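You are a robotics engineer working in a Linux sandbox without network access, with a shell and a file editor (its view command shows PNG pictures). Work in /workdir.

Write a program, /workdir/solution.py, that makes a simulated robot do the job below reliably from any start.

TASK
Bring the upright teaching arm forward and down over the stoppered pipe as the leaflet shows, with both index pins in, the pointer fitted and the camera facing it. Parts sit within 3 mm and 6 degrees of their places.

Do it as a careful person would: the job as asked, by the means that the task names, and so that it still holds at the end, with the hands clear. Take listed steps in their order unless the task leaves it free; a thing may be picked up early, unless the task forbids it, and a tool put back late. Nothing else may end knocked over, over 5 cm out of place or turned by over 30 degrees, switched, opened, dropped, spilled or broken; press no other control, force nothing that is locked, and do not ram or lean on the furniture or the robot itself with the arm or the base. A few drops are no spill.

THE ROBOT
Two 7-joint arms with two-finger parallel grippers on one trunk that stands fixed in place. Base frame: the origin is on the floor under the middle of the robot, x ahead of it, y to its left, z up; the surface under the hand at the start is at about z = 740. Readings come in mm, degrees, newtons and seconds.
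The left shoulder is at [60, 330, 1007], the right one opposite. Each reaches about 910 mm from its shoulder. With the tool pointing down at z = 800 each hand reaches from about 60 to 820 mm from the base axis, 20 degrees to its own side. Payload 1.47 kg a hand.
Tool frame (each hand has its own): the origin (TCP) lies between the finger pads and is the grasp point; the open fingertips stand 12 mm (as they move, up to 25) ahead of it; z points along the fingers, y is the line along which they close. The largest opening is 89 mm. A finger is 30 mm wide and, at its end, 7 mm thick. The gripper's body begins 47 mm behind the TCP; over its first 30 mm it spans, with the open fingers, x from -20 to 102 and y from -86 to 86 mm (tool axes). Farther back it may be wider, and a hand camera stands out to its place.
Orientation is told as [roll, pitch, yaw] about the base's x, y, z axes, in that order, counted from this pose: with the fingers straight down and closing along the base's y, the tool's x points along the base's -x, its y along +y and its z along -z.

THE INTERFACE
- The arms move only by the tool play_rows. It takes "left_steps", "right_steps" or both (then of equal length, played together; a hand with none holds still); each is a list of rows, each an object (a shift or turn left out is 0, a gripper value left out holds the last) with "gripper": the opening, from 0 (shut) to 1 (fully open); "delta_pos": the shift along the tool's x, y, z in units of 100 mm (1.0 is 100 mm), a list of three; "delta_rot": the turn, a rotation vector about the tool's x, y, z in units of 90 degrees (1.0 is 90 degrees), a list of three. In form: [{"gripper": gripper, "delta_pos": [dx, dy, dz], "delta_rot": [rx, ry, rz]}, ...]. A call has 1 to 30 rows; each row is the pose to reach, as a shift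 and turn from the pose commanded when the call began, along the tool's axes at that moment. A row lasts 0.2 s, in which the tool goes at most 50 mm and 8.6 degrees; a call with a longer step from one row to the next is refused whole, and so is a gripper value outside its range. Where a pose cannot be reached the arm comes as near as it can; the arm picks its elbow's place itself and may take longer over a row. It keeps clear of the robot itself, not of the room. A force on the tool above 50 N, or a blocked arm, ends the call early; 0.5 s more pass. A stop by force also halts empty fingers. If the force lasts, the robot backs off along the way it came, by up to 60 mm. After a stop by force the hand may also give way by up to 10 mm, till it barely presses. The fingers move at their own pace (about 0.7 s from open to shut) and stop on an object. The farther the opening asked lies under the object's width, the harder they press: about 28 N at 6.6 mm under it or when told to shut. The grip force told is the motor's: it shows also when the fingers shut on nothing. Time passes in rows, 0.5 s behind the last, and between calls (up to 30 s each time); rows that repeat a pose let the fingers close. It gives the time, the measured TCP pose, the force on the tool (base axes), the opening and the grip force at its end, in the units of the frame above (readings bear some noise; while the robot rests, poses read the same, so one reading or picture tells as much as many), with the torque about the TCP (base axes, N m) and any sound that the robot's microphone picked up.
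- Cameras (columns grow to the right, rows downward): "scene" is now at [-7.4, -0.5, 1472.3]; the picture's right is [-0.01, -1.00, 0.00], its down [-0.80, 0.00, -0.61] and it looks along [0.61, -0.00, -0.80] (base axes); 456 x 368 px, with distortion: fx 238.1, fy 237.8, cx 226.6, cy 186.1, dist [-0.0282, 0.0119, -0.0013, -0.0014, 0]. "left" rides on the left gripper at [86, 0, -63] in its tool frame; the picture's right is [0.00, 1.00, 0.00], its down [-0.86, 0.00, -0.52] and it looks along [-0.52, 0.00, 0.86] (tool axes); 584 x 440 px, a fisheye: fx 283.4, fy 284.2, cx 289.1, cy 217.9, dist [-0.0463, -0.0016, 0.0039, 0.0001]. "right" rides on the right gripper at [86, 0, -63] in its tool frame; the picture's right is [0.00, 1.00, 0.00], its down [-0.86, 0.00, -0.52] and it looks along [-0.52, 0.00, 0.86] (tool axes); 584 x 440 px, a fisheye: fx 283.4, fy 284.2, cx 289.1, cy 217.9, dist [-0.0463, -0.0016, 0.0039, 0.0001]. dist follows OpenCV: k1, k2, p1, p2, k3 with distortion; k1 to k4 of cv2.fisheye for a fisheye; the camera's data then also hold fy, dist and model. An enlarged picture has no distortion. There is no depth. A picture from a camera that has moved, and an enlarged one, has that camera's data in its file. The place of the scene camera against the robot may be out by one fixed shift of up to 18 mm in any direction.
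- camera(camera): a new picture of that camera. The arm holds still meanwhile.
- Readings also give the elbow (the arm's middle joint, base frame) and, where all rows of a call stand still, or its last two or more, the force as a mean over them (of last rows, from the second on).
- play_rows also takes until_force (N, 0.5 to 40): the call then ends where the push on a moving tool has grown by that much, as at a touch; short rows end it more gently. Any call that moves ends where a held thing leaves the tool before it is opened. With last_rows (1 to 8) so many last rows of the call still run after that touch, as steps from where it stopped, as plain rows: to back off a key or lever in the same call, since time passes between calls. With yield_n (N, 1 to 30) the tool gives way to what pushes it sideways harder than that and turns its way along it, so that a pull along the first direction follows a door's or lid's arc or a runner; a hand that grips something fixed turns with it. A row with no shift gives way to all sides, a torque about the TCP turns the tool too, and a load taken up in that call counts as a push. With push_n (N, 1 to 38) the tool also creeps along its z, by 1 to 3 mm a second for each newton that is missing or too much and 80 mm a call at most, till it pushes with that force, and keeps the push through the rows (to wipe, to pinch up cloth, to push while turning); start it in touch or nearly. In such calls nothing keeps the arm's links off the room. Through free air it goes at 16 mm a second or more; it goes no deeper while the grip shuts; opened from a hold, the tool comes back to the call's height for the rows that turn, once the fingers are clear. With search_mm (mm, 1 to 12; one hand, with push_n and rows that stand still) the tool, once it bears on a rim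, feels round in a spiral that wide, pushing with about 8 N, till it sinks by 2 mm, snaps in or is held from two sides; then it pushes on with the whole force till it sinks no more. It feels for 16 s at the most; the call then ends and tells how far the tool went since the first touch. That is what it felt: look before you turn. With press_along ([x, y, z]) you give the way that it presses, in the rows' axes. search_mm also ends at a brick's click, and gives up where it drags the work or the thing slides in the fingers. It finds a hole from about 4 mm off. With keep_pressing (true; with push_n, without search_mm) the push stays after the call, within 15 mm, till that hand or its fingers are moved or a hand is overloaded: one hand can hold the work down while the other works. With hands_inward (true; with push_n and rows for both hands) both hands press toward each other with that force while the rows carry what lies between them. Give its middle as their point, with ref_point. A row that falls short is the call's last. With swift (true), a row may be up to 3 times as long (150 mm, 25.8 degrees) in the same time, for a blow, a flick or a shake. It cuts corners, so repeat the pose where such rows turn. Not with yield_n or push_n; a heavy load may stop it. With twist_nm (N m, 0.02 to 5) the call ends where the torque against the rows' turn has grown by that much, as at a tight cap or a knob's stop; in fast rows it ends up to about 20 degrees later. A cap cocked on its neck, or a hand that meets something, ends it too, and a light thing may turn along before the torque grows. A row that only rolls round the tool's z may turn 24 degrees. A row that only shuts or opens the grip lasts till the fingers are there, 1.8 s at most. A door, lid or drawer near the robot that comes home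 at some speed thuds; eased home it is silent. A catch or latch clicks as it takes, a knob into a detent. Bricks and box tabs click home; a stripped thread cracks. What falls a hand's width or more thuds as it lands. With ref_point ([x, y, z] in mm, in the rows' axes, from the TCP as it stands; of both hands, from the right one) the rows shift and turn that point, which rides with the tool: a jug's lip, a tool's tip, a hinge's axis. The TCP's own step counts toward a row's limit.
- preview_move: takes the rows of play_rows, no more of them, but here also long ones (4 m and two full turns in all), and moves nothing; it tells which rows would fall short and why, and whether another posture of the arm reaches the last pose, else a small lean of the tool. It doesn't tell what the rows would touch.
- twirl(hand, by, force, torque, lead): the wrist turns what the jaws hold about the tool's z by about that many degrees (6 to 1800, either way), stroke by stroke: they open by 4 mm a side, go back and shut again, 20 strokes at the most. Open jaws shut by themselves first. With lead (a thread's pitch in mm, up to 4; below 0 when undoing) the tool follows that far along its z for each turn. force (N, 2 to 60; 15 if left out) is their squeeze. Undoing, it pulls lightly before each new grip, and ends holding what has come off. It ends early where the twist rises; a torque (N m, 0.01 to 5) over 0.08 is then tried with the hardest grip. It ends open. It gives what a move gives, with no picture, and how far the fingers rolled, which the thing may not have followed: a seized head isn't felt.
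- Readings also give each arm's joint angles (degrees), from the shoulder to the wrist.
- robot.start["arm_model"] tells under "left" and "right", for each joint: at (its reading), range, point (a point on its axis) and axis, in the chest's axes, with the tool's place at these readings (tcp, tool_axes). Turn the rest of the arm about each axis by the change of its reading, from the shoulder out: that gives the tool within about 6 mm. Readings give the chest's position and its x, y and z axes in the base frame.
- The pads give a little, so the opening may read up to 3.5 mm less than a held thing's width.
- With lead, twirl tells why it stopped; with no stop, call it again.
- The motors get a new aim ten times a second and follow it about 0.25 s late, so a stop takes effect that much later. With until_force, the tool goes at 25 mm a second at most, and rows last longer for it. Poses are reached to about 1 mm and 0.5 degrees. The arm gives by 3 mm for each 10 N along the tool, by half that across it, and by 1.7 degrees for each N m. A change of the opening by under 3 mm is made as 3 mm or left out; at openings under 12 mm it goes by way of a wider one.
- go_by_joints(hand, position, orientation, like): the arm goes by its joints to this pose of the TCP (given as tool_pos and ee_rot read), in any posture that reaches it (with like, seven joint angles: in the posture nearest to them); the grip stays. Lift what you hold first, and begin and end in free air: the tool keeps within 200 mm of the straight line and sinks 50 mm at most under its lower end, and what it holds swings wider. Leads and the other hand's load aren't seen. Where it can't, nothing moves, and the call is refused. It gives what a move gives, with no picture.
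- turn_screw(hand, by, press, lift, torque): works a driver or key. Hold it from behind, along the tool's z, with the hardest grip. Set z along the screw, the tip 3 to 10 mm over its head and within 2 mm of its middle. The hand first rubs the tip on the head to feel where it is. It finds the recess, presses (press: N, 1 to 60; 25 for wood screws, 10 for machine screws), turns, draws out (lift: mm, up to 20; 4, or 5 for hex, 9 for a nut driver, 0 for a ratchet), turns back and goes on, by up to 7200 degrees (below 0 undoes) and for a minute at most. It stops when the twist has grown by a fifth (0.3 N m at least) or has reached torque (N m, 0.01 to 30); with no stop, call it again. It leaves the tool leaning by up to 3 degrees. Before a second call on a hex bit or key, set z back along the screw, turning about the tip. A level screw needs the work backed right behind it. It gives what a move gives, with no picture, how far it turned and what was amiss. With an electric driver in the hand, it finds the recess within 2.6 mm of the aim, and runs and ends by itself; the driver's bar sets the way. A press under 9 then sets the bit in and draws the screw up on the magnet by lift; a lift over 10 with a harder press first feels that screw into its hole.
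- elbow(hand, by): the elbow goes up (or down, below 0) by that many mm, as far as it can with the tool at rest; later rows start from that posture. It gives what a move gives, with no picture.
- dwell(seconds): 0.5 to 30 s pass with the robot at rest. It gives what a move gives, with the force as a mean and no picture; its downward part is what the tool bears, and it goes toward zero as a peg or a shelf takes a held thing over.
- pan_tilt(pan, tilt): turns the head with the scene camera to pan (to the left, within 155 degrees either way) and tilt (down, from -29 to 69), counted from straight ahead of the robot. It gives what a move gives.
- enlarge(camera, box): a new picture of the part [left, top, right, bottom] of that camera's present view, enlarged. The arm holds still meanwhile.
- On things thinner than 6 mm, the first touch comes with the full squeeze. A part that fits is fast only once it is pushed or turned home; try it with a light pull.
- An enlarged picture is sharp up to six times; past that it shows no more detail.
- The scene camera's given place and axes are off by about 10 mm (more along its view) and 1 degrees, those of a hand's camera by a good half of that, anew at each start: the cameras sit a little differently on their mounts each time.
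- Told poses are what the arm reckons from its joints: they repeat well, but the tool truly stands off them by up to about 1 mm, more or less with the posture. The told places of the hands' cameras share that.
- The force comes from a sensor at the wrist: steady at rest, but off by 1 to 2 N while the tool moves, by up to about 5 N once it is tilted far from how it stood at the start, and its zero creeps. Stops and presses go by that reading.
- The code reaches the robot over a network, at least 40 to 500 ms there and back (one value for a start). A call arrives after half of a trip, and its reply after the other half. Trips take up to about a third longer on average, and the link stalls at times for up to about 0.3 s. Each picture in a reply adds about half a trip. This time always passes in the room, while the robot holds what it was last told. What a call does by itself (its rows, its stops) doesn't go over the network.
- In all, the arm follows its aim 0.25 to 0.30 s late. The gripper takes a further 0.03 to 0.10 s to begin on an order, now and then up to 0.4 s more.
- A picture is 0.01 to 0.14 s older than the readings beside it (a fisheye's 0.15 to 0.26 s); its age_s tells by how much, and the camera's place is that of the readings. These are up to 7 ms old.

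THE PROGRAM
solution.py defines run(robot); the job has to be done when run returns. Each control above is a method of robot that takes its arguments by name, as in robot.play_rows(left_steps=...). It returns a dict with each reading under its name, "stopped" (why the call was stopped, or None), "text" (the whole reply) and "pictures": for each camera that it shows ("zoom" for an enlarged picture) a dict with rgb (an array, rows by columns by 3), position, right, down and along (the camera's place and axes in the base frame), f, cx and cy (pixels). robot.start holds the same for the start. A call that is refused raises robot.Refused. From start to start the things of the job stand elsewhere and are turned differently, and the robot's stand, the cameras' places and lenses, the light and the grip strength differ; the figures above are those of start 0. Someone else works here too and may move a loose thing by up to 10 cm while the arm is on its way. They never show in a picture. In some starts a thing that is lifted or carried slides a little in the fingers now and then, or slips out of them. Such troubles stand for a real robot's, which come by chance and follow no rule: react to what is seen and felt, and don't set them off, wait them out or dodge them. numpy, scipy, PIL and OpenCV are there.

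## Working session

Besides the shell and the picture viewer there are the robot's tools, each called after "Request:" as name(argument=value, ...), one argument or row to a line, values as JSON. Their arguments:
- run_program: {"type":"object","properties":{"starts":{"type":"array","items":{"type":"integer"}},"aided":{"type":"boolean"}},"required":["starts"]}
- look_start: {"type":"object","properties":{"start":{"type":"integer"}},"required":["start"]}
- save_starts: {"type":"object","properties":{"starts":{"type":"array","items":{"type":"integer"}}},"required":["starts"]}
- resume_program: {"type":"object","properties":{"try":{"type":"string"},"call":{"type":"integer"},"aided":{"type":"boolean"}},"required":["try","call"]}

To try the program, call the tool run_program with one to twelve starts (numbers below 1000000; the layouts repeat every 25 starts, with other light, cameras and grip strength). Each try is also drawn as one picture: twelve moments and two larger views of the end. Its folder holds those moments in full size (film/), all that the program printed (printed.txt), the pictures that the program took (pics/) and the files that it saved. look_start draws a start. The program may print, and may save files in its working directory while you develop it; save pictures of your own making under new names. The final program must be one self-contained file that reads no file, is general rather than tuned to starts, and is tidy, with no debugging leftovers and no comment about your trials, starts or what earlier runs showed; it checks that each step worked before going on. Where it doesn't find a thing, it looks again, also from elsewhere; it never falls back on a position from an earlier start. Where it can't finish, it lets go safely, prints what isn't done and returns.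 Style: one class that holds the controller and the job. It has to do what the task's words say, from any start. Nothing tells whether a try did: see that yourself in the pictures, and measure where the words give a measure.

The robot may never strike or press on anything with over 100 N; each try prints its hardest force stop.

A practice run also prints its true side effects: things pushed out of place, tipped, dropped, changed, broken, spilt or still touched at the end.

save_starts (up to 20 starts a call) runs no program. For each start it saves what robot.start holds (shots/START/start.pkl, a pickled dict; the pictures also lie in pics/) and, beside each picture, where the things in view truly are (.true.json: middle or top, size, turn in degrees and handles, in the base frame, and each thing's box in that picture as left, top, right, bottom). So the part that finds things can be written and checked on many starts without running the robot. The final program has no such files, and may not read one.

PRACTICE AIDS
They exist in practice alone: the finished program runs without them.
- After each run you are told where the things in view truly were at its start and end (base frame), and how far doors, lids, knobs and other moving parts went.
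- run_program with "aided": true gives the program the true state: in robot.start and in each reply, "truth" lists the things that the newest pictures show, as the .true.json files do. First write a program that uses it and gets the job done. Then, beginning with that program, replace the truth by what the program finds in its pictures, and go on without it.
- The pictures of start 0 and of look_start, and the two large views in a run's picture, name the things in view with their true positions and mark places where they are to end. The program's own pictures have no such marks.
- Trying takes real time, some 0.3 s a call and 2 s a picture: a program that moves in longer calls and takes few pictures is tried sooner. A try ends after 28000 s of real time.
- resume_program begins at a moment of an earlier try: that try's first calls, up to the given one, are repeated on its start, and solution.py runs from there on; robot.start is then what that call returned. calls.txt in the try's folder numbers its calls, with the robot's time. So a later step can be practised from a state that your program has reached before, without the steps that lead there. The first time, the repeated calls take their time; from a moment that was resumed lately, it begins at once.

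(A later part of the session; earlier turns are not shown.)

```bash
cd /workdir && cat src/e_seeing.py
```

```text
    # -------------------------------------------------------------------------------- seeing

    def develop(self, camera, shot):
        """A picture with its camera's pose and the fingers that block its view."""
        picture = dict(shot, camera=camera, cx=shot['cx'] - 0.5, cy=shot['cy'] - 0.5,  # to pixel centres
                       soft=cv2.GaussianBlur(shot['rgb'].astype(np.float32), (0, 0), 0.6))
        if camera == 'scene':
            return dict(picture, eye=told_pose(shot), fingers=[])
        tool = self.tool(camera)
        return dict(picture, tool=tool, eye=tool @ self.eye[camera],
                    fingers=solids(moved(tool, hand_shapes(self.state[camera + '_opening']))))

    def snap(self):
        return self.develop(self.hand, self.call('camera', camera=self.hand)['pictures'][self.hand])

    def zoom(self, *spots):
        """Enlarged pictures of those spots, each a point and a size, that are in the hand's view."""
        hand, pictures = self.hand, []
        lens, eye = self.lens[hand], self.tool(hand) @ self.eye[hand]
        for point, size in spots:
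            centre = project(lens, point, eye)
            if in_view(lens, centre)[0]:
                half = np.clip(size / 2 * lens['f'] / norm(point - eye[:3, 3]), 45, 130)
                frame = np.clip([centre[0] - half, centre[0] + half], 0, lens['rgb'].shape[1::-1])
                reply = self.call('enlarge', camera=hand, box=frame.astype(int).ravel().tolist())
                pictures.append(self.develop(hand, reply['pictures']['zoom']))
        return pictures

    def look_from(self, target, heading, slant, distance):
        """Points the hand's camera at a spot of the kit's frame. Tells whether it could."""
        hand = self.hand
        axes = turn(Z, heading) @ turn(Y, 31 - slant) @ DOWN
        eye = pose(axes=axes) @ self.eye[hand]
        spot, view = apply(self.kit, target), pose(-eye[:3, 2] * distance - eye[:3, 3], axes)
        hinge = unit(np.cross(Z, self.shoulder(hand) - spot))
        points, bodies = self.hull(WIDEST), self.obstacles(hand)
        for lean in (0, 8, 16):
            goal = pose(spot, turn(hinge, lean) @ self.kit[:3, :3]) @ view
            route = (clearance(apply(goal, points), bodies) > 20
                     and self.route(hand, self.joints(hand), [goal], points, bodies))
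            if route:
                self.travel(route, WIDEST)
                return True
        return False

    def spot_kit(self, picture):
        """The kit's pose as one picture shows it, or None.

        The fit starts from the blue socket and the red turntable, and from where the kit is thought to be.
        """
        masks, best = colour_masks(picture), (0.4, None)
        guesses = [] if self.kit is None else [self.kit @ pose((0, y, 0)) for y in (0, -10, 10)]
        sockets, turntables = (
            [on_level(picture, centre, TABLE + height)[0, :2] for centre, area, _ in blobs(masks[colour])]
            for colour, height in (('blue', 23), ('red', 38)))
        for socket, rim in product(sockets, turntables):
            line = socket - rim - 28 * unit(rim - picture['eye'][:2, 3])
            yaw = np.degrees(np.arctan2(line[1], line[0]) - np.arctan2(SOCKET[1], SOCKET[0]))
            if abs(norm(line) - norm(SOCKET)) < 25 and abs(yaw) < 45:
                guesses.append(pose((*socket, TABLE), turn(Z, yaw)) @ pose((-SOCKET[0], -SOCKET[1], 0)))
        for guess in guesses:
            x, hits, marks = fit_outlines([picture], lambda x: kit_shapes(guess @ nudge(x), self.angles),
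                                          (10, 10, 10, 0.7, 0.7, 4), (12, 8, 5, 3, 2))
            best = max(best, (hits.sum() / (marks.sum() + 50), guess @ nudge(x)), key=lambda b: b[0])
        return best[1]

    def find_kit(self):
        """Finds the kit roughly, and then the leaflet behind it, with the head's camera."""
        for pan, tilt in ((0, 50), (15, 45), (-15, 45), (40, 50), (-40, 50), (0, 62)):
            self.call('pan_tilt', pan=pan, tilt=tilt)
            reply = self.call('enlarge', camera='scene', box=[130, 90, 330, 270])
            picture = self.develop('scene', reply['pictures']['zoom'])
            seen = self.spot_kit(picture)
            if seen is not None:
                self.kit = levelled(seen)
                picture['eye'] = self.kit @ inv(seen) @ picture['eye']
                return self.find_leaflet([picture], (100, 180, 12), (5, 20, 3))
        raise RuntimeError('the teaching arm was not found')

    def find_leaflet(self, pictures, reach, step):
        """Moves the leaflet, by up to a reach in x, y and yaw, to where its foot best parts it from the mat."""
        line = box((0,), np.arange(-300, 301, 12), (0,))
        marks = np.vstack([line + across for across in ((3, 0, 6), (12, 0, 22), (-5, 0, 0))])
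        signs = np.where((marks[:, 2] > 0) & (abs(marks[:, 1]) < 210), -1, 1)
        places = [self.leaflet_place @ pose((x, y, 0), turn(Z, yaw))
                  for x, y, yaw in product(*(np.arange(-r, r + 1, s) for r, s in zip(reach, step)))]
        points, scores = np.vstack([apply(self.kit @ place, marks) for place in places]), 0
        self.leaflet = []
        for picture in pictures:
            votes = (colour_masks(picture)['mat'] * 2 - 1) * self.open_view(picture, 0)
            pixels = project(picture, points)
            seen = in_view(picture, pixels)
            columns, rows = (pixels * seen[:, None]).round().astype(int).T
            scores += (votes[rows, columns] * seen).reshape(len(places), -1) @ signs
        if scores.max() > 20:
            self.leaflet_place = places[scores.argmax()]
        self.leaflet = moved(self.kit @ self.leaflet_place, LEAFLET)

    def calibrate(self):
        """Fits the kit's pose and both hand cameras' mounts to pictures from several sides."""
        ring, disc, pictures = (20, -190, 15), (-22, 0, 85), []
        views = {'right': [((0, -150, 40), 0, 45, 400), ((0, -60, 110), 0, 80, 330), (disc, 0, 75, 200),
                           (ring, -70, 31, 165), ((0, -170, 20), -180, 15, 270), (ring, -250, 31, 165),
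                           ((0, -150, 40), -270, 45, 330)],
                 'left': [((0, -70, 60), 5, 45, 400), ((0, -60, 110), 15, 75, 330), (disc, 15, 50, 200),
                          (ring, 70, 31, 165), ((0, -170, 12), 170, 15, 260), (ring, 250, 31, 165),
                          ((0, -20, 50), 275, 40, 370)]}
        for hand in views:
            self.use(hand)
            for view in views[hand]:
                if not self.look_from(*view):
                    continue
                if view[0] in (ring, disc):
                    pictures += self.zoom((apply(self.kit, view[0]), 150))
                    continue
                picture = self.snap()
                seen = self.spot_kit(picture)
                if seen is not None:
                    pictures.append(dict(picture, seen=seen))
                    self.reconcile(pictures)
            if sum(picture['camera'] == hand and 'seen' in picture for picture in pictures) < 2:
                raise RuntimeError(f'the {hand} hand did not get a good look at the teaching arm')
        if self.reconcile(pictures, (5, 3, 2, 1.5, 1)) < 0.5:
            raise RuntimeError('the pictures do not agree on where the teaching arm is')
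        pictures = [dict(p, eye=p['tool'] @ self.eye[p['camera']]) for p in pictures]
        self.find_leaflet(pictures, (15, 200, 6), (5, 20, 3))
        self.find_leaflet(pictures, (6, 20, 3), (2, 4, 1))
        self.survey(*pictures)

    def centring(self, hand, pictures):
        """The sideways shift of a hand's camera that puts the TCP midway between the open pads."""
        def pads(x):
            pad = box((-14.5 - x[4], 14.5 + x[4]), (45.3 + x[3], 53.3 + x[3]), (-26, 12))
            return [(pad * (1, side, 1), 'dark') for side in (1, -1)]

        views = [dict(p, fingers=[]) for p in pictures if p['camera'] == hand and 'seen' in p]
        x, _, _ = fit_outlines(views, pads, (3, 2, 3, 1, 0.5), (4, 2.5, 1.5, 0.8),
                               lambda x, _: pose(x[:3]) @ self.eye[hand])
        return (self.eye[hand] @ inv(self.told_eye[hand]))[1, 3] + x[1]

    def reconcile(self, pictures, reaches=()):
        """Finds the kit's pose and the mounts that explain where each picture shows the kit.

        With reaches it goes on to the pictures' edges, allowing for the arm's own small error in
        each, and gives the share of the kit's outlines that lies on them.
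        """
        guess, pictures = levelled(self.kit), [dict(p, slot=18 + 3 * k) for k, p in enumerate(pictures)]
        spread = np.r_[(20, 20, 1, 0, 0, 5) + (4, 4, 4, 0.5, 0.5, 0.5) * 2, np.full(3 * len(pictures), 0.4)]
        landmarks = np.vstack([box((-60, 60), (-220, 40), (PLATE,)), [(0, 0, 100)]])

        def mount_of(x, hand):
            return nudge(x[6 + 6 * HANDS.index(hand):]) @ self.told_eye[hand]

        def eye_of(x, picture):
            return pose(x[picture['slot']:][:3]) @ picture['tool'] @ mount_of(x, picture['camera'])

        def misses(scaled):
            x = scaled * spread
            return np.concatenate([scaled] + [
                (project(p, apply(guess @ nudge(x), landmarks), eye_of(x, p))
                 - project(p, apply(p['seen'], landmarks))).ravel() for p in pictures if 'seen' in p])

        x = least_squares(misses, np.zeros(len(spread)), loss='soft_l1', f_scale=2, ftol=1e-4).x * spread
        if reaches:
            x[[7, 13]], spread[[7, 13]] = [self.centring(hand, pictures) for hand in HANDS], 0
        x, hits, marks = fit_outlines(pictures, lambda x: kit_shapes(guess @ nudge(x), self.angles),
                                      spread, reaches, eye_of, x)
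        self.kit, self.eye = guess @ nudge(x), {hand: mount_of(x, hand) for hand in HANDS}
        self.leaflet = moved(self.kit @ self.leaflet_place, LEAFLET)
        return hits.sum() / (marks.sum() + 1)

    def open_view(self, picture, height):
        """Which pixels show this height over the bench with nothing known in the way."""
        rows, columns = picture['rgb'].shape[:2]
        grid = np.dstack(np.meshgrid(np.arange(2, columns, 4), np.arange(2, rows, 4)))
        pixels = grid.reshape(-1, 2)
        points = on_level(picture, pixels, self.kit[2, 3] + height)
        free = in_view(picture, pixels) & within(apply(inv(self.kit), points), BENCH)
        for body in solids(self.scenery()) + picture['fingers']:
            free[free] = ~hidden(picture['eye'][:3, 3], points[free], body, 2, 0)
        free = free.reshape(grid.shape[:2]).astype(np.uint8)
        return cv2.resize(free, (columns, rows), interpolation=cv2.INTER_NEAREST) > 0

    def guesses(self, picture, kind, centre):
        """For each way that a part may rest with its body at this pixel: the odds and its likely poses."""
        floors = [(0, BENCH), (PLATE, ON_PLATE)]
        if kind == 'stopper' and 'pipe' in self.fitted:  # on the pipe's rim, or in its mouth
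            floors += [(PLATE + top, np.add(RING, [[-half], [half]])) for top, half in ((36, 16), (28, 4))]
        for (pitch, roll, odds), (floor, bounds) in product(PARTS[kind]['rests'], floors):
            rest = pose(Z * (self.kit[2, 3] + floor)) @ resting(kind, pitch, roll)
            middle = on_level(picture, centre, middle_of(kind, rest)[2])[0]
            if within(apply(inv(self.kit), middle), bounds) and not (floor and (kind, pitch) == ('pointer', 0)):
                yaws = range(0, 360, 360 if pitch % 180 == 0 and kind != 'camera' else 15)
                yield odds, [pose(middle * (1, 1, 0), turn(Z, yaw)) @ rest for yaw in yaws]

    def possible(self, kind, place):
        """Whether a part at this place would stay out of the bench, and out of the plate if it is on it."""
        place = inv(self.kit) @ place
        corners = corners_of(kind, place)
        over = within(corners, ON_PLATE) & within(middle_of(kind, place), ON_PLATE)
        return (corners[:, 2] > PLATE * over - 3).all()

    def wanted(self):
        """The kinds of the parts that are not fitted yet, each with their number."""
        return Counter(kind for name, (kind, _, _) in SEATS.items() if name not in self.fitted)

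    def detect(self, picture):
        """(score, kind, place) of the parts that the patches of colour in a picture may be."""
        masks, found = colour_masks(picture), []
        low, high = self.open_view(picture, 15), self.open_view(picture, 85)
        origin = picture['eye'][:3, 3]
        width = max(3, round(4.5 * picture['f'] / (origin[2] - self.kit[2, 3])))
        brush = cv2.getStructuringElement(cv2.MORPH_ELLIPSE, (width | 1, width | 1))
        for kind in self.wanted():
            part = PARTS[kind]
            valid = high if kind == 'pointer' else high | low if kind == 'stopper' else low
            mask = cv2.morphologyEx((masks[part['colour']] & valid).astype(np.uint8), cv2.MORPH_CLOSE, brush)
            for centre, area, patch in blobs(cv2.morphologyEx(mask, cv2.MORPH_OPEN, brush)):
                distance = norm(on_level(picture, centre, self.kit[2, 3] + 15) - origin)
                if not 150 < area * (distance / picture['f']) ** 2 < 3500:
                    continue
                for odds, places in self.guesses(picture, kind, centre):
                    scores = [likeness(picture, part['shapes'], place, patch, valid) for place in places]
                    found.append((odds * max(scores) - distance / 4000, kind, places[np.argmax(scores)]))
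        bodies = solids(self.scenery())
        return [(score, kind, place) for score, kind, place in sorted(found, key=lambda guess: -guess[0])
                if score > 0.2 and self.possible(kind, place) and clearance(middle_of(kind, place), bodies) > 3]

    def survey(self, *pictures):
        """Brings the list of loose parts, and the pointer's holder, up to date with pictures."""
        bodies = solids(self.scenery())
        self.loose = [old for old in self.loose if not refuted(pictures, bodies, *old[1:])]
        found = [(*guess, picture) for picture in pictures for guess in self.detect(picture)]
        for score, kind, place, picture in sorted(found, key=lambda guess: -guess[0]):
            middle, best, others = middle_of(kind, place), 0.35, []
            sight = unit(middle - picture['eye'][:3, 3])
            for old in self.loose:
                off = middle_of(*old[1:]) - middle
                alike = PARTS[old[1]]['colour'] == PARTS[kind]['colour']
                if norm(np.cross(off, sight) if alike else off) < 16:
                    best = max(best, old[0])
                else:
                    others.append(old)
            if [old[1] for old in others].count(kind) >= self.wanted()[kind]:
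                score *= 0.6  # the kit has no more of these
            if score > best and not refuted(pictures, bodies, kind, place):
                self.loose = others + [(score, kind, place)]
                if kind == 'pointer' and place[2, 2] > 0.9:
                    self.find_holder(picture, place)

    def forget(self, middle):
        self.loose = [old for old in self.loose if norm(middle_of(*old[1:]) - middle) >= 20]

    def find_holder(self, picture, pointer):
        """Turns the holder about the pointer that stands in it till its top shows least of the mat."""
        top = box((-18, 0, 18), range(-15, 86, 10), (28,))
        mat = np.where(self.open_view(picture, 0), colour_masks(picture)['mat'], 0.5)

        def bare(place):
            points = apply(place, top)
            pixels, over = project(picture, points), within(apply(inv(self.kit), points), ON_PLATE)
            seen = in_view(picture, pixels)
            columns, rows = pixels[seen].round().astype(int).T
            return mat[rows, columns].sum() + 0.5 * (~seen).sum() + over.sum()

        places = [pose((*pointer[:2, 3], self.kit[2, 3]), turn(Z, yaw)) for yaw in range(0, 360, 4)]
        self.holder = moved(min(places, key=bare), HOLDER)

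    def refine(self, pictures, things=(), kit_spread=KIT_FIXED, reaches=(5, 3, 1.5, 0.8), but=()):
        """Fits the kit and some things, each (kind, place, frame, spread in that frame), to pictures."""
        def unpack(x):
            return self.kit @ nudge(x), self.angles + x[6:9], [
                frame @ nudge(x[9 + 6 * k:]) @ inv(frame) @ place
                for k, (_, place, frame, _) in enumerate(things)]

        def build(x):
            kit, angles, places = unpack(x)
            shapes = [shape for thing, place in zip(things, places)
                      for shape in moved(place, PARTS[thing[0]]['shapes'])]
            shapes += [(corners, colour if any(kit_spread) else None) for corners, colour in kit_shapes(kit, angles)]
            return shapes + self.fitted_shapes(kit, angles, but)

        x, hits, marks = fit_outlines(pictures, build, np.concatenate([kit_spread, *(t[3] for t in things)]), reaches)
        groups = [PARTS[thing[0]]['shapes'] for thing in things] + [BASE] + LINKS
        starts = np.cumsum([0] + [len(shapes) for shapes in groups[:-1]])
        return Fit(*unpack(x), np.add.reduceat(hits, starts) / (np.add.reduceat(marks, starts) + 5))
```

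```bash
cd /workdir && sed -n 1,300p src/f_job.py
```

```text
    # ------------------------------------------------------------------------ picking things up

    def find(self, name):
        """The place of a loose part. If none is known, looks under the hand and then round the bench."""
        kind, _, side = SEATS[name]
        below = apply(inv(self.kit), self.tool(self.hand)[:3, 3]) * (1, 1, 0)
        spots = [(x, y, 0) for y in (-170, 60, -400, 290) for x in (-200, 60)]
        looks = [(hand, spot, heading, 20, 400) for headings in ((5, -5), (70, -70)) for spot in spots
                 for hand, heading in zip(HANDS, headings) if (spot[1] > -100) == (hand == 'left')]
        looks.sort(key=lambda look: look[0] != self.hand)
        for look in [(self.hand, below, heading, 25, 300) for heading in (0, 70, -70)] + looks:
            if any(old[1] == kind for old in self.loose):
                break
            self.use(look[0])
            if self.look_from(*look[1:]):
                self.survey(self.snap())
        found = [old for old in self.loose if old[1] == kind]
        if not found:
            raise RuntimeError(f'the {kind} was not found')
        return max(found, key=lambda old: old[0] + old[2][1, 3] / (700 if side == 'left' else -700))[2]

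    def grasps(self, hand, kind, place, bodies):
        """The grasps that have room, each with its opening, the handiest first."""
        axis, options = place[:3, 2], []
        if kind == 'camera':
            lines = [min(place[:3, :2].T, key=lambda line: abs(line[2]) - 0.3 * (line @ place[:3, 0]))]
        elif abs(axis[2]) > 0.9:
            lines = [turn(Z, yaw) @ Y for yaw in range(0, 180, 15 if axis[2] > 0 else 30)]
        else:
            skews = (0, 28, -28, 52, -52) if kind in ('pin', 'pointer') else (0,)
            lines = [turn(Z, skew) @ np.cross(Z, axis) for skew in skews]
            lines += [axis] * bool(abs(axis[2]) < 0.2 and kind != 'pointer')
        ready = abs(axis[2]) < 0.9 if kind == 'pin' else axis[2] > 0.9  # it need not be tipped on the way
        tilts = (0, 7, -7, 15, -15, 35, -35, 55, -55) if ready else (20, -20, 40, -40, 0, 60, -60)
        bodies = bodies + solids(moved(place, [shape for shape in PARTS[kind]['shapes'] if shape[1] == 'plain']))
        for line, sign, tilt in product(lines, (1, -1), tilts):
            across = sign * unit(line * (1, 1, 0))
            for play, aside in ((22, 0), (11, 0), (6, 0), (6, 4), (6, -4), (6, 8), (6, -8), (10, 12), (10, -12)):
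                tool = grasp_of(kind, place, across, tilt, aside)
                held = inv(tool) @ place
                if self.spare(hand, pose(Z * 55) @ tool) < 0 or abs(middle_of(kind, held)[0]) > 22:
                    continue
                opening = girth(kind, held) + play
                room = self.leeway([tool @ pose((0, 0, -back)) for back in (0, 30, 65)], opening, bodies)
                if room > 4:
                    cost = (4 * max(12 - room, 0) + 60 / play + abs(aside) + apart(self.aim[hand], tool)[1] / 20
                            + abs(tilt) * (2 if ready else 0.1) + 60 * abs(across @ axis) + 100 * askew(held))
                    if kind == 'pointer' and not ready:  # its tip is seen best if it points ahead
                        cost += angle_between(held[:3, 2], -Z) / 2
                    options.append((cost, ((across, tilt, aside), opening)))
                    if room >= 12:
                        break
        return [grasp for _, grasp in sorted(options, key=lambda option: option[0])]

    def plan_pick(self, name, place):
        """A hand, a grasp, an opening and a route, or None; if it can be, the grasp also suits the seat."""
        kind, _, first = SEATS[name]
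        hands, grasps = (first, HANDS[first == 'left']), {}
        for rest, hand in product([None] + rests_of(kind), hands):
            bodies, around = self.obstacles(hand, place), self.obstacles(hand)
            if hand not in grasps:
                grasps[hand] = dict(enumerate(self.grasps(hand, kind, place, bodies)))
            for index, (grasp, opening) in list(grasps[hand].items()):
                tool = grasp_of(kind, place, *grasp)
                held, lifted = inv(tool) @ place, pose(Z * 55) @ tool
                goals = [tool @ pose((0, 0, -65)), tool, lifted]
                if not self.postures(hand, goals, around):
                    del grasps[hand][index]
                    continue
                placings = self.placings(hand, name, held, lifted, bodies, rest)
                points = self.hull(max(opening, self.state[hand + '_opening']))
                route = placings and self.route(hand, self.joints(hand), goals, points, around)
                if route is None:
                    del grasps[hand][index]
                elif route and self.plan_placing(hand, route[2], kind, held, placings, bodies):
                    return hand, grasp, opening, route
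        return None

    def examine(self, kind, place, pictures, lean=0.5):
        """Fits a loose part to close pictures, as it was thought to be and in the other ways it may rest.

        Gives its place and the share of its outline that bears this out.
        """
        middle = middle_of(kind, place)
        guesses = [guess for picture in pictures for _, sort, guess in self.detect(picture)
                   if sort == kind and norm(middle_of(kind, guess) - middle) < 35]
        things = []
        for guess in guesses + [place]:
            spin = 0 if abs(guess[2, 2]) > 0.99 and kind != 'camera' else 10
            frame, play = pose(middle_of(kind, guess)), lean + (kind == 'pointer')
            things += [(kind, frame @ pose(axes=turn(Z, yaw)) @ inv(frame) @ guess, frame,
                        (5, 5, 0.4 * lean, play, play, spin)) for yaw in (0, -spin, spin, 180)[:4 if spin else 1]]
        fits = (self.refine(pictures, [thing], reaches=(7, 4, 2, 1)) for thing in things)
        found = best_fit((fit for fit in fits if self.possible(kind, fit.places[0])), 0.85)
        if found is None:
            return place, 0
        reverse = kind == 'camera' and reversed_camera(pictures, found.places[0])
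        return found.places[0] @ pose(axes=turn(Z, 180 * reverse)), found.shares[0]

    def study(self, kind, place):
        """Looks at a doubtful part from several sides. Gives its place, or None if it is not there."""
        middle, wide, close = middle_of(kind, place), [], []
        spot = apply(inv(self.kit), middle)
        self.use('left' if middle[1] > -100 else 'right')
        for heading, slant in ((0, 55), (70, 30), (-70, 30), (0, 30), (140, 20), (-140, 20), (40, 55)):
            if len(close) < 3 and self.look_from(spot, heading, slant, 200):
                wide.append(self.snap())
                close += self.zoom((middle, 140))
        self.forget(middle)
        self.survey(*wide)
        place, share = self.examine(kind, place, close, 12)
        if share < 0.35:
            return None
        self.forget(middle_of(kind, place))
        self.loose.append((1, kind, place))
        return place

    def take(self, name, grasp, opening, place):
        """Feels its way to a grasp and shuts the fingers on the part. Tells whether it has it."""
        kind, hover, held = SEATS[name][0], self.aim[self.hand], inv(grasp) @ place
        self.slide(grasp @ pose((0, 0, -45)))
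        if self.slide(grasp, 4, until_force=6) or not self.close_on(girth(kind, held), 18 if askew(held) else 4):
            self.set_fingers(opening)
            self.slide(hover)
            return False
        self.name, self.kind, self.source = name, kind, place
        self.held = inv(self.tool(self.hand)) @ place
        return True

    def fetch(self, name):
        """Finds a part, looks at it again from just above, and picks it up."""
        kind, studied = SEATS[name][0], None
        for _ in range(8):
            place = self.find(name)
            plan = self.plan_pick(name, place)
            if plan is None and place is studied:
                self.forget(middle_of(kind, place))
                raise RuntimeError(f'the {kind} lies out of reach')
            if plan is None:
                self.park()
                studied = self.study(kind, place)
                continue
            hand, (across, tilt, aside), opening, route = plan
            self.use(hand)
            self.travel(route, opening)
            middle = middle_of(kind, place)
            seen, share = self.examine(kind, place, self.zoom((middle, 130)))
            if share < 0.55:
                if place is not studied:
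                    studied = self.study(kind, place)
                    continue
                seen = place
            self.forget(middle)
            self.loose.append((0.9, kind, seen))
            twist = apart(seen, place)[1] if kind == 'camera' else angle_between(seen[:3, 2], place[:3, 2])
            if norm(middle_of(kind, seen) - middle) > 15 or twist > 20:
                continue
            if kind == 'camera' or abs(seen[2, 2]) < 0.9:
                across = unit(spin_of(seen @ inv(place)) @ across)
            grasp = grasp_of(kind, seen, across, tilt, aside)
            if self.leeway([grasp], opening, self.obstacles(hand, seen)) < 2:
                continue
            if self.take(name, grasp, opening, seen):
                self.forget(middle_of(kind, seen))
                self.shift(Z * 55, 8)
                return
            print(f'The fingers missed the {kind}.')
            studied = self.study(kind, seen)
        raise RuntimeError(f'the {kind} could not be picked up')

    # ------------------------------------------------------------------------ putting things in

    def free_spot(self, bodies):
        """A spot on the bench in front of the kit, with room all round and within both hands' reach."""
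        spots = apply(self.kit, box((-160, -200, -240), range(-400, 120, 40), (0,)))
        bodies = [body for body in bodies if body[2][2] > self.kit[2, 3]]
        return max(spots, key=lambda spot: clearance(spot + Z * 10, bodies, 110) - abs(spot[1]) / 8)

    def placings(self, hand, name, held, start, bodies, rest):
        """Poses for a held part that leave the hand room: in its seat or, given a rest, so on the bench.

        Each comes with the way out of it, its depth, and how far short of it the hand has to let go.
        """
        (kind, depth, side), seat = SEATS[name], seat_of(name, self.kit, self.angles)
        if rest is None:
            spins = () if askew(held) else range(0, 360, 360 if kind == 'camera' else 15)
            targets, out = [seat @ pose(axes=turn(Z, spin)) for spin in spins], seat[:3, 2]
        else:
            spot, depth, out = self.free_spot(bodies), 0, Z
            if kind != 'camera':  # a round part may roll till the hand is uppermost
                up = (start @ held)[2] if askew(held) else -held[2]
                roll = np.arctan2(rest[2, 1], rest[2, 0]) - np.arctan2(up[1], up[0])
                rest = rest @ pose(axes=turn(Z, np.degrees(roll)))
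            targets = [pose(spot, turn(Z, yaw)) @ rest for yaw in range(0, 360, 15)]
        options, handy = [], seat[:3, 2] if kind == 'pin' else Y if side == 'left' else -Y
        for target in targets:
            tool = target @ inv(held)
            overlook = ((tool @ self.eye[hand])[:3, 3] - target[:3, 3]) @ out - depth
            spare, lean = self.spare(hand, pose(out * 50) @ tool), angle_between(tool[:3, 2], -Z)
            if spare < 0 or (lean > 96 or overlook < 25 if rest is None else lean > 72):
                continue
            for short in SHORTS.get(kind, (0,)) if rest is None else (0,):
                room = self.leeway([pose(out * d) @ tool for d in (short, short + 25)],
                                   girth(kind, held) + 8, bodies)
                if room > (3.5 if self.held is None else 3):
                    cost = (4 * max(14 - room, 0) + apart(start, tool)[1] / 10 + lean + 6 * short
                            + angle_between(target[:3, 2], handy) / 2 + max(120 - spare, 0) / 6)
                    options.append((cost, (target, out, depth, short)))
                    break
        return [placing for _, placing in sorted(options, key=lambda option: option[0])]

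    def plan_placing(self, hand, joints, kind, held, placings, bodies):
        """The first placing that the arm can reach, and the route to just before it; or None."""
        points = self.hull(girth(kind, held), kind, held)
        for target, out, depth, short in placings[:12]:
            tool = target @ inv(held)
            goals = [pose(out * (depth + 22)) @ tool, tool, pose((out if depth else -tool[:3, 2]) * 50) @ tool]
            route = self.route(hand, joints, goals, points, bodies, laden=True)
            if route:
                return (target, short), route
        return None

    def carry(self, rests):
        """Takes the held part to just before its seat or, given rests, over a place to put it down.

        Gives its goal and how far short of that the hand has to let go, or None.
        """
        hand, bodies = self.hand, self.obstacles(self.hand)
        choices = [self.placings(hand, self.name, self.held, self.aim[hand], bodies, rest)
                   for rest in rests or [None]]
        for placings in choices + [[(self.source, Z, 25, 0)]] * bool(rests):
            plan = self.plan_placing(hand, self.joints(hand), self.kind, self.held, placings, bodies)
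            if plan:
                self.travel(plan[1])
                return plan[0]
        return None

    def sight(self, name=None):
        """Measures how the part sits in the fingers and, in the same picture, where its seat is.

        Gives that seat, or None if no seat is named or the part is not made out.
        """
        kind, tool = self.kind, self.tool(self.hand)
        wide, narrow = spreads = np.array([(3, 1.5, 3, 1, 6, 1.5), (0.7, 1.5, 0.5, 1, 1.5, 1)])
        if kind == 'pin':  # its six-sided knob is held by two corners or by two flats
            roll = np.degrees(np.arctan2(self.held[1, 1], self.held[1, 0])) + 30 * (self.opening() < 17.3)
            self.held = self.held @ pose(axes=turn(Z, roll))
            spreads[:, 3 + np.argmax(abs(self.held[:3, 2]))] = 15
        place = tool @ self.held
        frame = pose(middle_of(kind, place), tool[:3, :3])
        spots, others = [(frame[:3, 3] + place[:3, 3]) / 2], []
        if name:
            spots.append(apply(seat_of(name, self.kit, self.angles), (0, 0, SEATS[name][1])))
        if name == 'stopper':
            pipe = seat_of('pipe', self.kit, self.angles)
            others = [('pipe', pipe, pipe, (1.5, 1.5, 0.3, 0, 0, 0))]
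        pictures = self.zoom((np.mean(spots, axis=0), 80 + norm(spots[0] - spots[-1])))

        def fit(slip, spread):
            thing = kind, frame @ nudge(np.array(slip)) @ inv(frame) @ place, frame, spread
            if name == 'pointer':
                return self.refine(pictures, [thing], KIT_PUSHED, (8, 5, 3, 1.5, 0.8))
            return self.refine(pictures, [thing] + others, KIT_PLAY if name else KIT_FIXED,
                               but=[other[0] for other in others])

        found = best_fit((fit(slip, wide) for slip in SLIPS), 0.62)
        if found.shares[0] < 0.4:
            return None
        if (norm(middle_of(kind, found.places[0]) - frame[:3, 3]) < 2.5
                and angle_between(found.places[0][:3, 2], place[:3, 2]) < 4):
            found = fit(SLIPS[0], narrow)
        self.held, self.angles = inv(tool) @ found.places[0], found.angles
        if name:
            return found.places[1] @ pose((0, 0, 28)) if others else seat_of(name, found.kit, found.angles)
        return None

    def put_down(self):
        """Stands the held part on a free spot of the bench, or else back where it was taken."""
        kind, placing = self.kind, self.carry(rests_of(self.kind))
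        if placing is None:
            raise RuntimeError(f'there is nowhere to put the {kind}')
        self.sight()
        spin = EYE if kind == 'camera' else spin_of(self.in_hand(placing[0]))
        tool = placing[0] @ pose(axes=spin) @ inv(self.held)
        if not self.slide(pose(Z * 6) @ tool, 5, until_force=5):
            self.slide(pose(Z * -4) @ tool, 0.8, until_force=2.5)
        self.held = None
        self.set_fingers(self.opening() + 5)
        self.set_fingers(self.opening() + 20)
        self.shift(tool[:3, 2] * -65, 10)
        self.loose.append((1, kind, placing[0]))

    def bring(self, name):
        """Gets a part to just before its seat. Gives how far short of home the hand has to let go."""
        for _ in range(4):
            if self.held is None:
                self.fetch(name)
            placing = self.carry(None)
            if placing:
                return placing[1]
```

```bash
cd /workdir && sed -n 300,600p src/f_job.py
```

```text
                return placing[1]
            self.put_down()
        raise RuntimeError(f'no grip on the {name} reaches its seat')

    def in_hand(self, seat):
        """The held part's pose against a seat."""
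        return inv(seat) @ self.tool(self.hand) @ self.held

    def line_up(self, name):
        """Brings the held part in line with its seat, no deeper than just short of it. Gives the seat."""
        depth = SEATS[name][1]
        for gaps in ((12,), (9, 3)):
            seat = self.sight(name)
            if seat is None:
                self.put_down()
                raise RuntimeError(f'the {name} could not be made out in the fingers')
            off = self.in_hand(seat)
            spin = EYE if name == 'camera' else spin_of(off)
            for gap in gaps:
                goal = seat @ pose((0, 0, min(depth + gap, off[2, 3])), spin)
                self.slide(goal @ inv(self.held), gap / 2)
        return seat

    def feed(self, name, short=0):
        """Feeds the held part straight into its seat and lets go.

        Pins and pointer have tapered tips and are only pushed; the rest feel for the hole if they catch.
        """
        (kind, depth, _), seat = SEATS[name], self.line_up(name)
        out = seat[:3, 2]

        def gap():
            return self.in_hand(seat)[2, 3]

        self.fitted[name] = pose((0, 0, short))
        try:
            self.shift(out * (short + (2.5 if kind == 'pointer' else 0.3) - gap()),
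                       1.5 if depth < 40 else 2.5, until_force=6 if kind == 'pin' else 4)
            if gap() > 3.5 and kind not in ('pin', 'pointer'):
                self.drive([self.aim[self.hand]] * 4, push_n=6, search_mm=3,
                           press_along=(-self.held[:3, 2]).tolist())
            if gap() > short + (25 if kind == 'pointer' else 3.5):
                self.shift(out * (depth + 22 - gap()), 5)
                del self.fitted[name]
                raise RuntimeError(f'the {name} did not go in')
            self.fitted[name], self.held = pose((0, 0, gap()), spin_of(self.in_hand(seat))), None
        finally:
            if self.held is None:
                self.set_fingers(self.opening() + 9)
                self.shift(out * 20, 8)
                self.shift(out * 30)

    def inspect(self, name):
        """Looks how a part sits in its seat, if need be from other sides too.

        Gives the seat as seen, or None if the part is not there.
        """
        (kind, depth, _), sign = SEATS[name], 1 if self.hand == 'left' else -1
        seat, expected = seat_of(name, self.kit, self.angles), self.fitted[name]
        middle = middle_of(kind, seat @ expected)
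        spread = (0.5, 0.5, 3, 3, 3, 20) if kind == 'pin' else (0.6, 0.6, 2, 1.2, 1.2, 4 * (kind == 'camera'))
        guesses = [expected] + [pose((0, 0, gap), spin_of(expected)) for gap in range(0, min(depth, 25), 5)]
        for view in (None, (10 * sign, 50, 200), (45 * sign, 35, 200)):
            if view and not self.look_from(apply(inv(self.kit), middle), *view):
                continue
            pictures, frame = self.zoom((middle, 110)), seat @ pose((0, 0, depth - 6))
            found = best_fit((self.refine(pictures, [(kind, seat @ guess, frame, spread)], KIT_PLAY, but=[name])
                              for guess in guesses), 0.7)
            if found.shares[0] > 0.5:
                seen = seat_of(name, found.kit, found.angles)
                self.fitted[name], self.angles = inv(seen) @ found.places[0], found.angles
                if kind != 'camera' or not reversed_camera(pictures, found.places[0]):
                    return seen
                self.loose.append((1, kind, found.places[0] @ pose(axes=turn(Z, 180))))
                break
        print(f'The {name} is not in its seat as it should be.')
        del self.fitted[name]
        return None

    def return_to(self, name, grips, openings):
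        """Brings a hand to behind a part that is not home, for the handiest of some poses against its seat.

        Gives that pose.
        """
        kind, seat = SEATS[name][0], seat_of(name, self.kit, self.angles)
        behind = seat @ pose(misfit(kind, self.fitted[name]) + 45 * Z)
        for hand in (self.hand, HANDS[self.hand == 'left']):
            bodies, options = self.obstacles(hand, name), []
            for grip in grips:
                room = min(self.leeway([seat @ grip], opening, bodies) for opening in openings)
                if room > 3:
                    options.append((8 * max(14 - room, 0) + apart(self.aim[hand], behind @ grip)[1] / 5, grip))
            points = self.hull(max(*openings, self.state[hand + '_opening']))
            for _, grip in sorted(options, key=lambda option: option[0])[:12]:
                route = self.route(hand, self.joints(hand), [behind @ grip, seat @ grip], points, self.obstacles(hand))
                if route:
                    self.use(hand)
                    self.travel(route)
                    return grip
        raise RuntimeError(f'the {name} cannot be reached in its seat')

    def press(self, name):
        """Pushes a pin home with the side of the shut fingers, rising so as to lift its drooping knob."""
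        side = pose((0, -18, 71), np.c_[Z, X, Y])
        grip = self.return_to(name, [pose(axes=turn(Z, spin)) @ side for spin in range(0, 360, 10)], [0])
        seat = self.inspect(name)
        if seat is not None:
            out, home, gap = seat[:3, 2], seat @ grip, self.fitted[name][2, 3] + 4
            self.set_fingers(0)
            self.slide(pose((out - 0.4 * Z) * gap) @ home, 6, until_force=6)
            self.slide(pose(-out) @ home, 1.5, until_force=5)
            self.fitted[name] = pose(axes=spin_of(self.fitted[name]))
            self.shift(out * 45, 8)
            self.set_fingers(35)

    def reseat(self, name):
        """Takes hold of a part that is not home, from behind, and feeds it in."""
        kind, depth, _ = SEATS[name]
        width, (along, inset) = girth(kind, pose(axes=turn(Z, 90))), PARTS[kind]['grip']
        grips = [pose((0, 0, fingertip(width) + along - inset), turn(Z, spin) @ DOWN) @ pose((aside, 0, 0))
                 for aside, spin in product((0, 6), range(90, 450, 180 if kind == 'camera' else 10))]
        grip = self.return_to(name, grips, (width + 8, width + 18))
        self.set_fingers(width + 18)
        seat = self.inspect(name)
        if seat is None:
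            return
        off = self.fitted[name]
        entered = off[2, 3] < depth - 3
        place = seat @ pose(misfit(kind, off) * (Z if entered else 1))
        if not self.take(name, place @ grip, width + 18, place):
            raise RuntimeError(f'the fingers missed the {name}')
        del self.fitted[name]
        if not entered:
            self.shift(seat[:3, 2] * 20, 5)
        self.feed(name)

    def install(self, name):
        """Fits a part, from wherever it is now, and sees that it is home."""
        for tolerance in (1.8, 1.8, 2.3, 2.8, 2.8):
            if name not in self.fitted:
                self.feed(name, self.bring(name))
            if self.inspect(name) is not None:
                self.loose = [old for old in self.loose if old[1] in self.wanted()]
                off = self.fitted[name]
                x, y, gap = misfit(SEATS[name][0], off)
                if gap < tolerance and np.hypot(x, y) < 3 and angle_between(off[:3, 2], Z) < 3 + tolerance:
                    return
                (self.press if SEATS[name][0] == 'pin' else self.reseat)(name)
        raise RuntimeError(f'the {name} does not stay in its seat')

    # ------------------------------------------------------------------- setting the kit's joints

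    def measure(self):
        """Reads the kit's joint angles from the front, searching if they are not as expected."""
        self.use('right')
        self.look_from((0, -90, 135), 0, 80, 230)
        spots = [(frame[:3, 3], 120) for frame in link_frames(self.kit, self.angles)]
        pictures, expected = [self.snap()] + self.zoom(*spots), self.angles
        changes = [step * sign * axis for step in range(6, 80, 7) for sign in (-1, 1) for axis in EYE]
        for guess in expected + np.array([(0, 0, 0), (2, 2, 0), *changes]):
            if (guess > -12).all() and (guess < (57, 97, 97)).all():
                self.angles = guess
                _, self.angles, _, shares = self.refine(
                    pictures, kit_spread=(1, 1, 1, 0.1, 0.1, 0.1, 3, 3, 5), reaches=(8, 5, 3, 1.5, 0.8))
                if shares[1:].min() > 0.4:
                    return
        self.angles = expected
        raise RuntimeError("the teaching arm's joints could not be read")

    def aims(self):
        """The angles to set now; the arm gives a little as the pins and the pointer go in."""
        return ANGLES - SETTLING * ('pointer' not in self.fitted)

    def swing(self, joint):
        """Takes a link by its sides and turns it to the leaflet's angle."""
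        self.use('right')
        hand, aims = self.hand, self.aims()
        wanted = np.where(np.arange(3) <= joint, aims + self.lead * EYE[joint], self.angles)
        # Always ending the same way round makes the lag repeat; a pinned joint has little play for that.
        run_up = np.where(EYE[joint], ANGLES - ((3, 3, 4) if 'shoulder pin' in self.fitted else 5), wanted)
        stages = np.vstack([np.linspace(self.angles, run_up, int(abs(run_up - self.angles).max() / 2.5) + 2),
                            np.linspace(run_up, wanted, 3)[1:]])
        depth, radii, width = ((-3, (75,), 40), (32, (64, 58), 31.5), (0, (17,), 24))[joint]
        opening, options = width + 16, []
        checks = [(a, self.obstacles(hand, angles=a)) for a in np.linspace(self.angles, wanted, 3)]
        for radius, roll, tilt in product(radii, (0, 180), (0, -10, 10, -20, 20)):
            grip = pose((depth, 0, radius), turn(X, roll) @ turn(Y, tilt - 90) @ DOWN) @ pose((0, 0, -17))
            room = min(self.leeway([link_frames(self.kit, a)[joint] @ grip @ pose((0, 0, d)) for d in (0, -50)],
                                   opening, bodies) for a, bodies in checks)
            if room > 3:
                options.append((abs(tilt) + 4 * max(12 - room, 0) + roll / 20, grip))
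        for _, grip in sorted(options, key=lambda option: option[0]):
            arc = [link_frames(self.kit, a)[joint] @ grip for a in stages]
            hover, away = arc[0] @ pose((0, 0, -60)), arc[-1] @ pose((0, 0, -95))
            route = self.route(hand, self.joints(hand), [hover, *arc[::3], arc[-1], away],
                               self.hull(max(opening, self.opening())), checks[0][1])
            if route:
                break
        else:
            raise RuntimeError(f'the {JOINTS[joint]} is out of reach')
        self.travel(route, opening)
        if self.slide(arc[0], 5, until_force=6) or not self.close_on(width):
            self.set_fingers(opening)
            self.slide(hover)
            self.measure()
            raise RuntimeError(f'the fingers missed the {JOINTS[joint]}')
        stopped = self.drive(arc[1:] + arc[-1:] * 2, until_force=15)
        self.angles = stages[np.argmin([apart(t, self.tool(hand))[1] for t in arc])] if stopped else wanted
        self.set_fingers(width + 6)
        self.set_fingers(opening)
        self.shift(self.aim[hand][:3, 2] * -95)
        self.measure()
        if not stopped:
            self.lead[joint] = np.clip(self.lead[joint] + 0.9 * (aims - self.angles)[joint], -2, 2)

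    def flaw(self, angles):
        """How far these angles, or the pointer's ends with them, are from the aims: 1 is as far as will do."""
        ends, aimed = (apply(link_frames(self.kit, a)[2], [(0, 0, -30), (0, 0, 70)]) for a in (angles, self.aims()))
        return max(*abs(angles - self.aims()) / (0.8, 1, 1.8), *norm(ends - aimed, axis=1) / (1.8, 2.6))

    def true_up(self):
        """Corrects the joint that matters most, till the arm stands as the leaflet says."""
        self.measure()
        for leniency in (1, 1, 1, 1, 1.2, 1.2, 1.5, 1.5, 2):
            if self.flaw(self.angles) < leniency:
                return
            gains = [self.flaw(np.where(axis, self.aims(), self.angles)) for axis in EYE]
            far = np.flatnonzero(abs(self.angles - self.aims()) > 1.8)
            self.swing(far[0] if len(far) else np.argmin(gains))
        raise RuntimeError("the teaching arm's joints do not stay at their angles")

    # ------------------------------------------------------------------------------- the job

    def prepare(self):
        for hand in HANDS:
            self.hand = hand
            self.go_by_joints(PARKED[hand], EASY_JOINTS)
        self.hand = None
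        self.find_kit()
        self.calibrate()

    def persist(self, step, *arguments):
        """Does a step, trying again from what is then seen if it goes wrong."""
        for _ in range(5):
            try:
                return step(*arguments)
            except self.troubles as trouble:
                print(f'Trying again: {trouble}.')
        return step(*arguments)

    def steps(self):
        """The name, the method and the arguments of each step, in the leaflet's order."""
        steps = [('finding the kit', self.prepare)]
        steps += [(name, self.install, name) for name in ('pipe', 'stopper')]
        steps += [(name, self.swing, joint) for joint, name in enumerate(JOINTS)]
        steps += [('joint angles', self.true_up)]
        steps += [(name, self.install, name) for name in ('shoulder pin', 'elbow pin')]
        steps += [('joint angles', self.true_up), ('pointer', self.install, 'pointer')]
        steps += [('joint angles', self.true_up), ('camera', self.install, 'camera')]
        return steps

    def work(self):
        steps = self.steps()
        try:
            while steps:
                self.persist(*steps[0][1:])
                steps.pop(0)
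            print('The teaching arm is set up.')
        except self.troubles as trouble:
            print(f'Giving up: {trouble}. Not done: {", ".join(step[0] for step in steps)}.')
        self.stand_back()

    def stand_back(self):
        """Puts down what is still held and takes the hand clear."""
        try:
            if self.held is not None:
                self.put_down()
            self.park()
        except self.troubles as trouble:
            print(f'The hand could not be taken clear: {trouble}.')


def run(robot):
    TeachingArmJob(robot).work()
```

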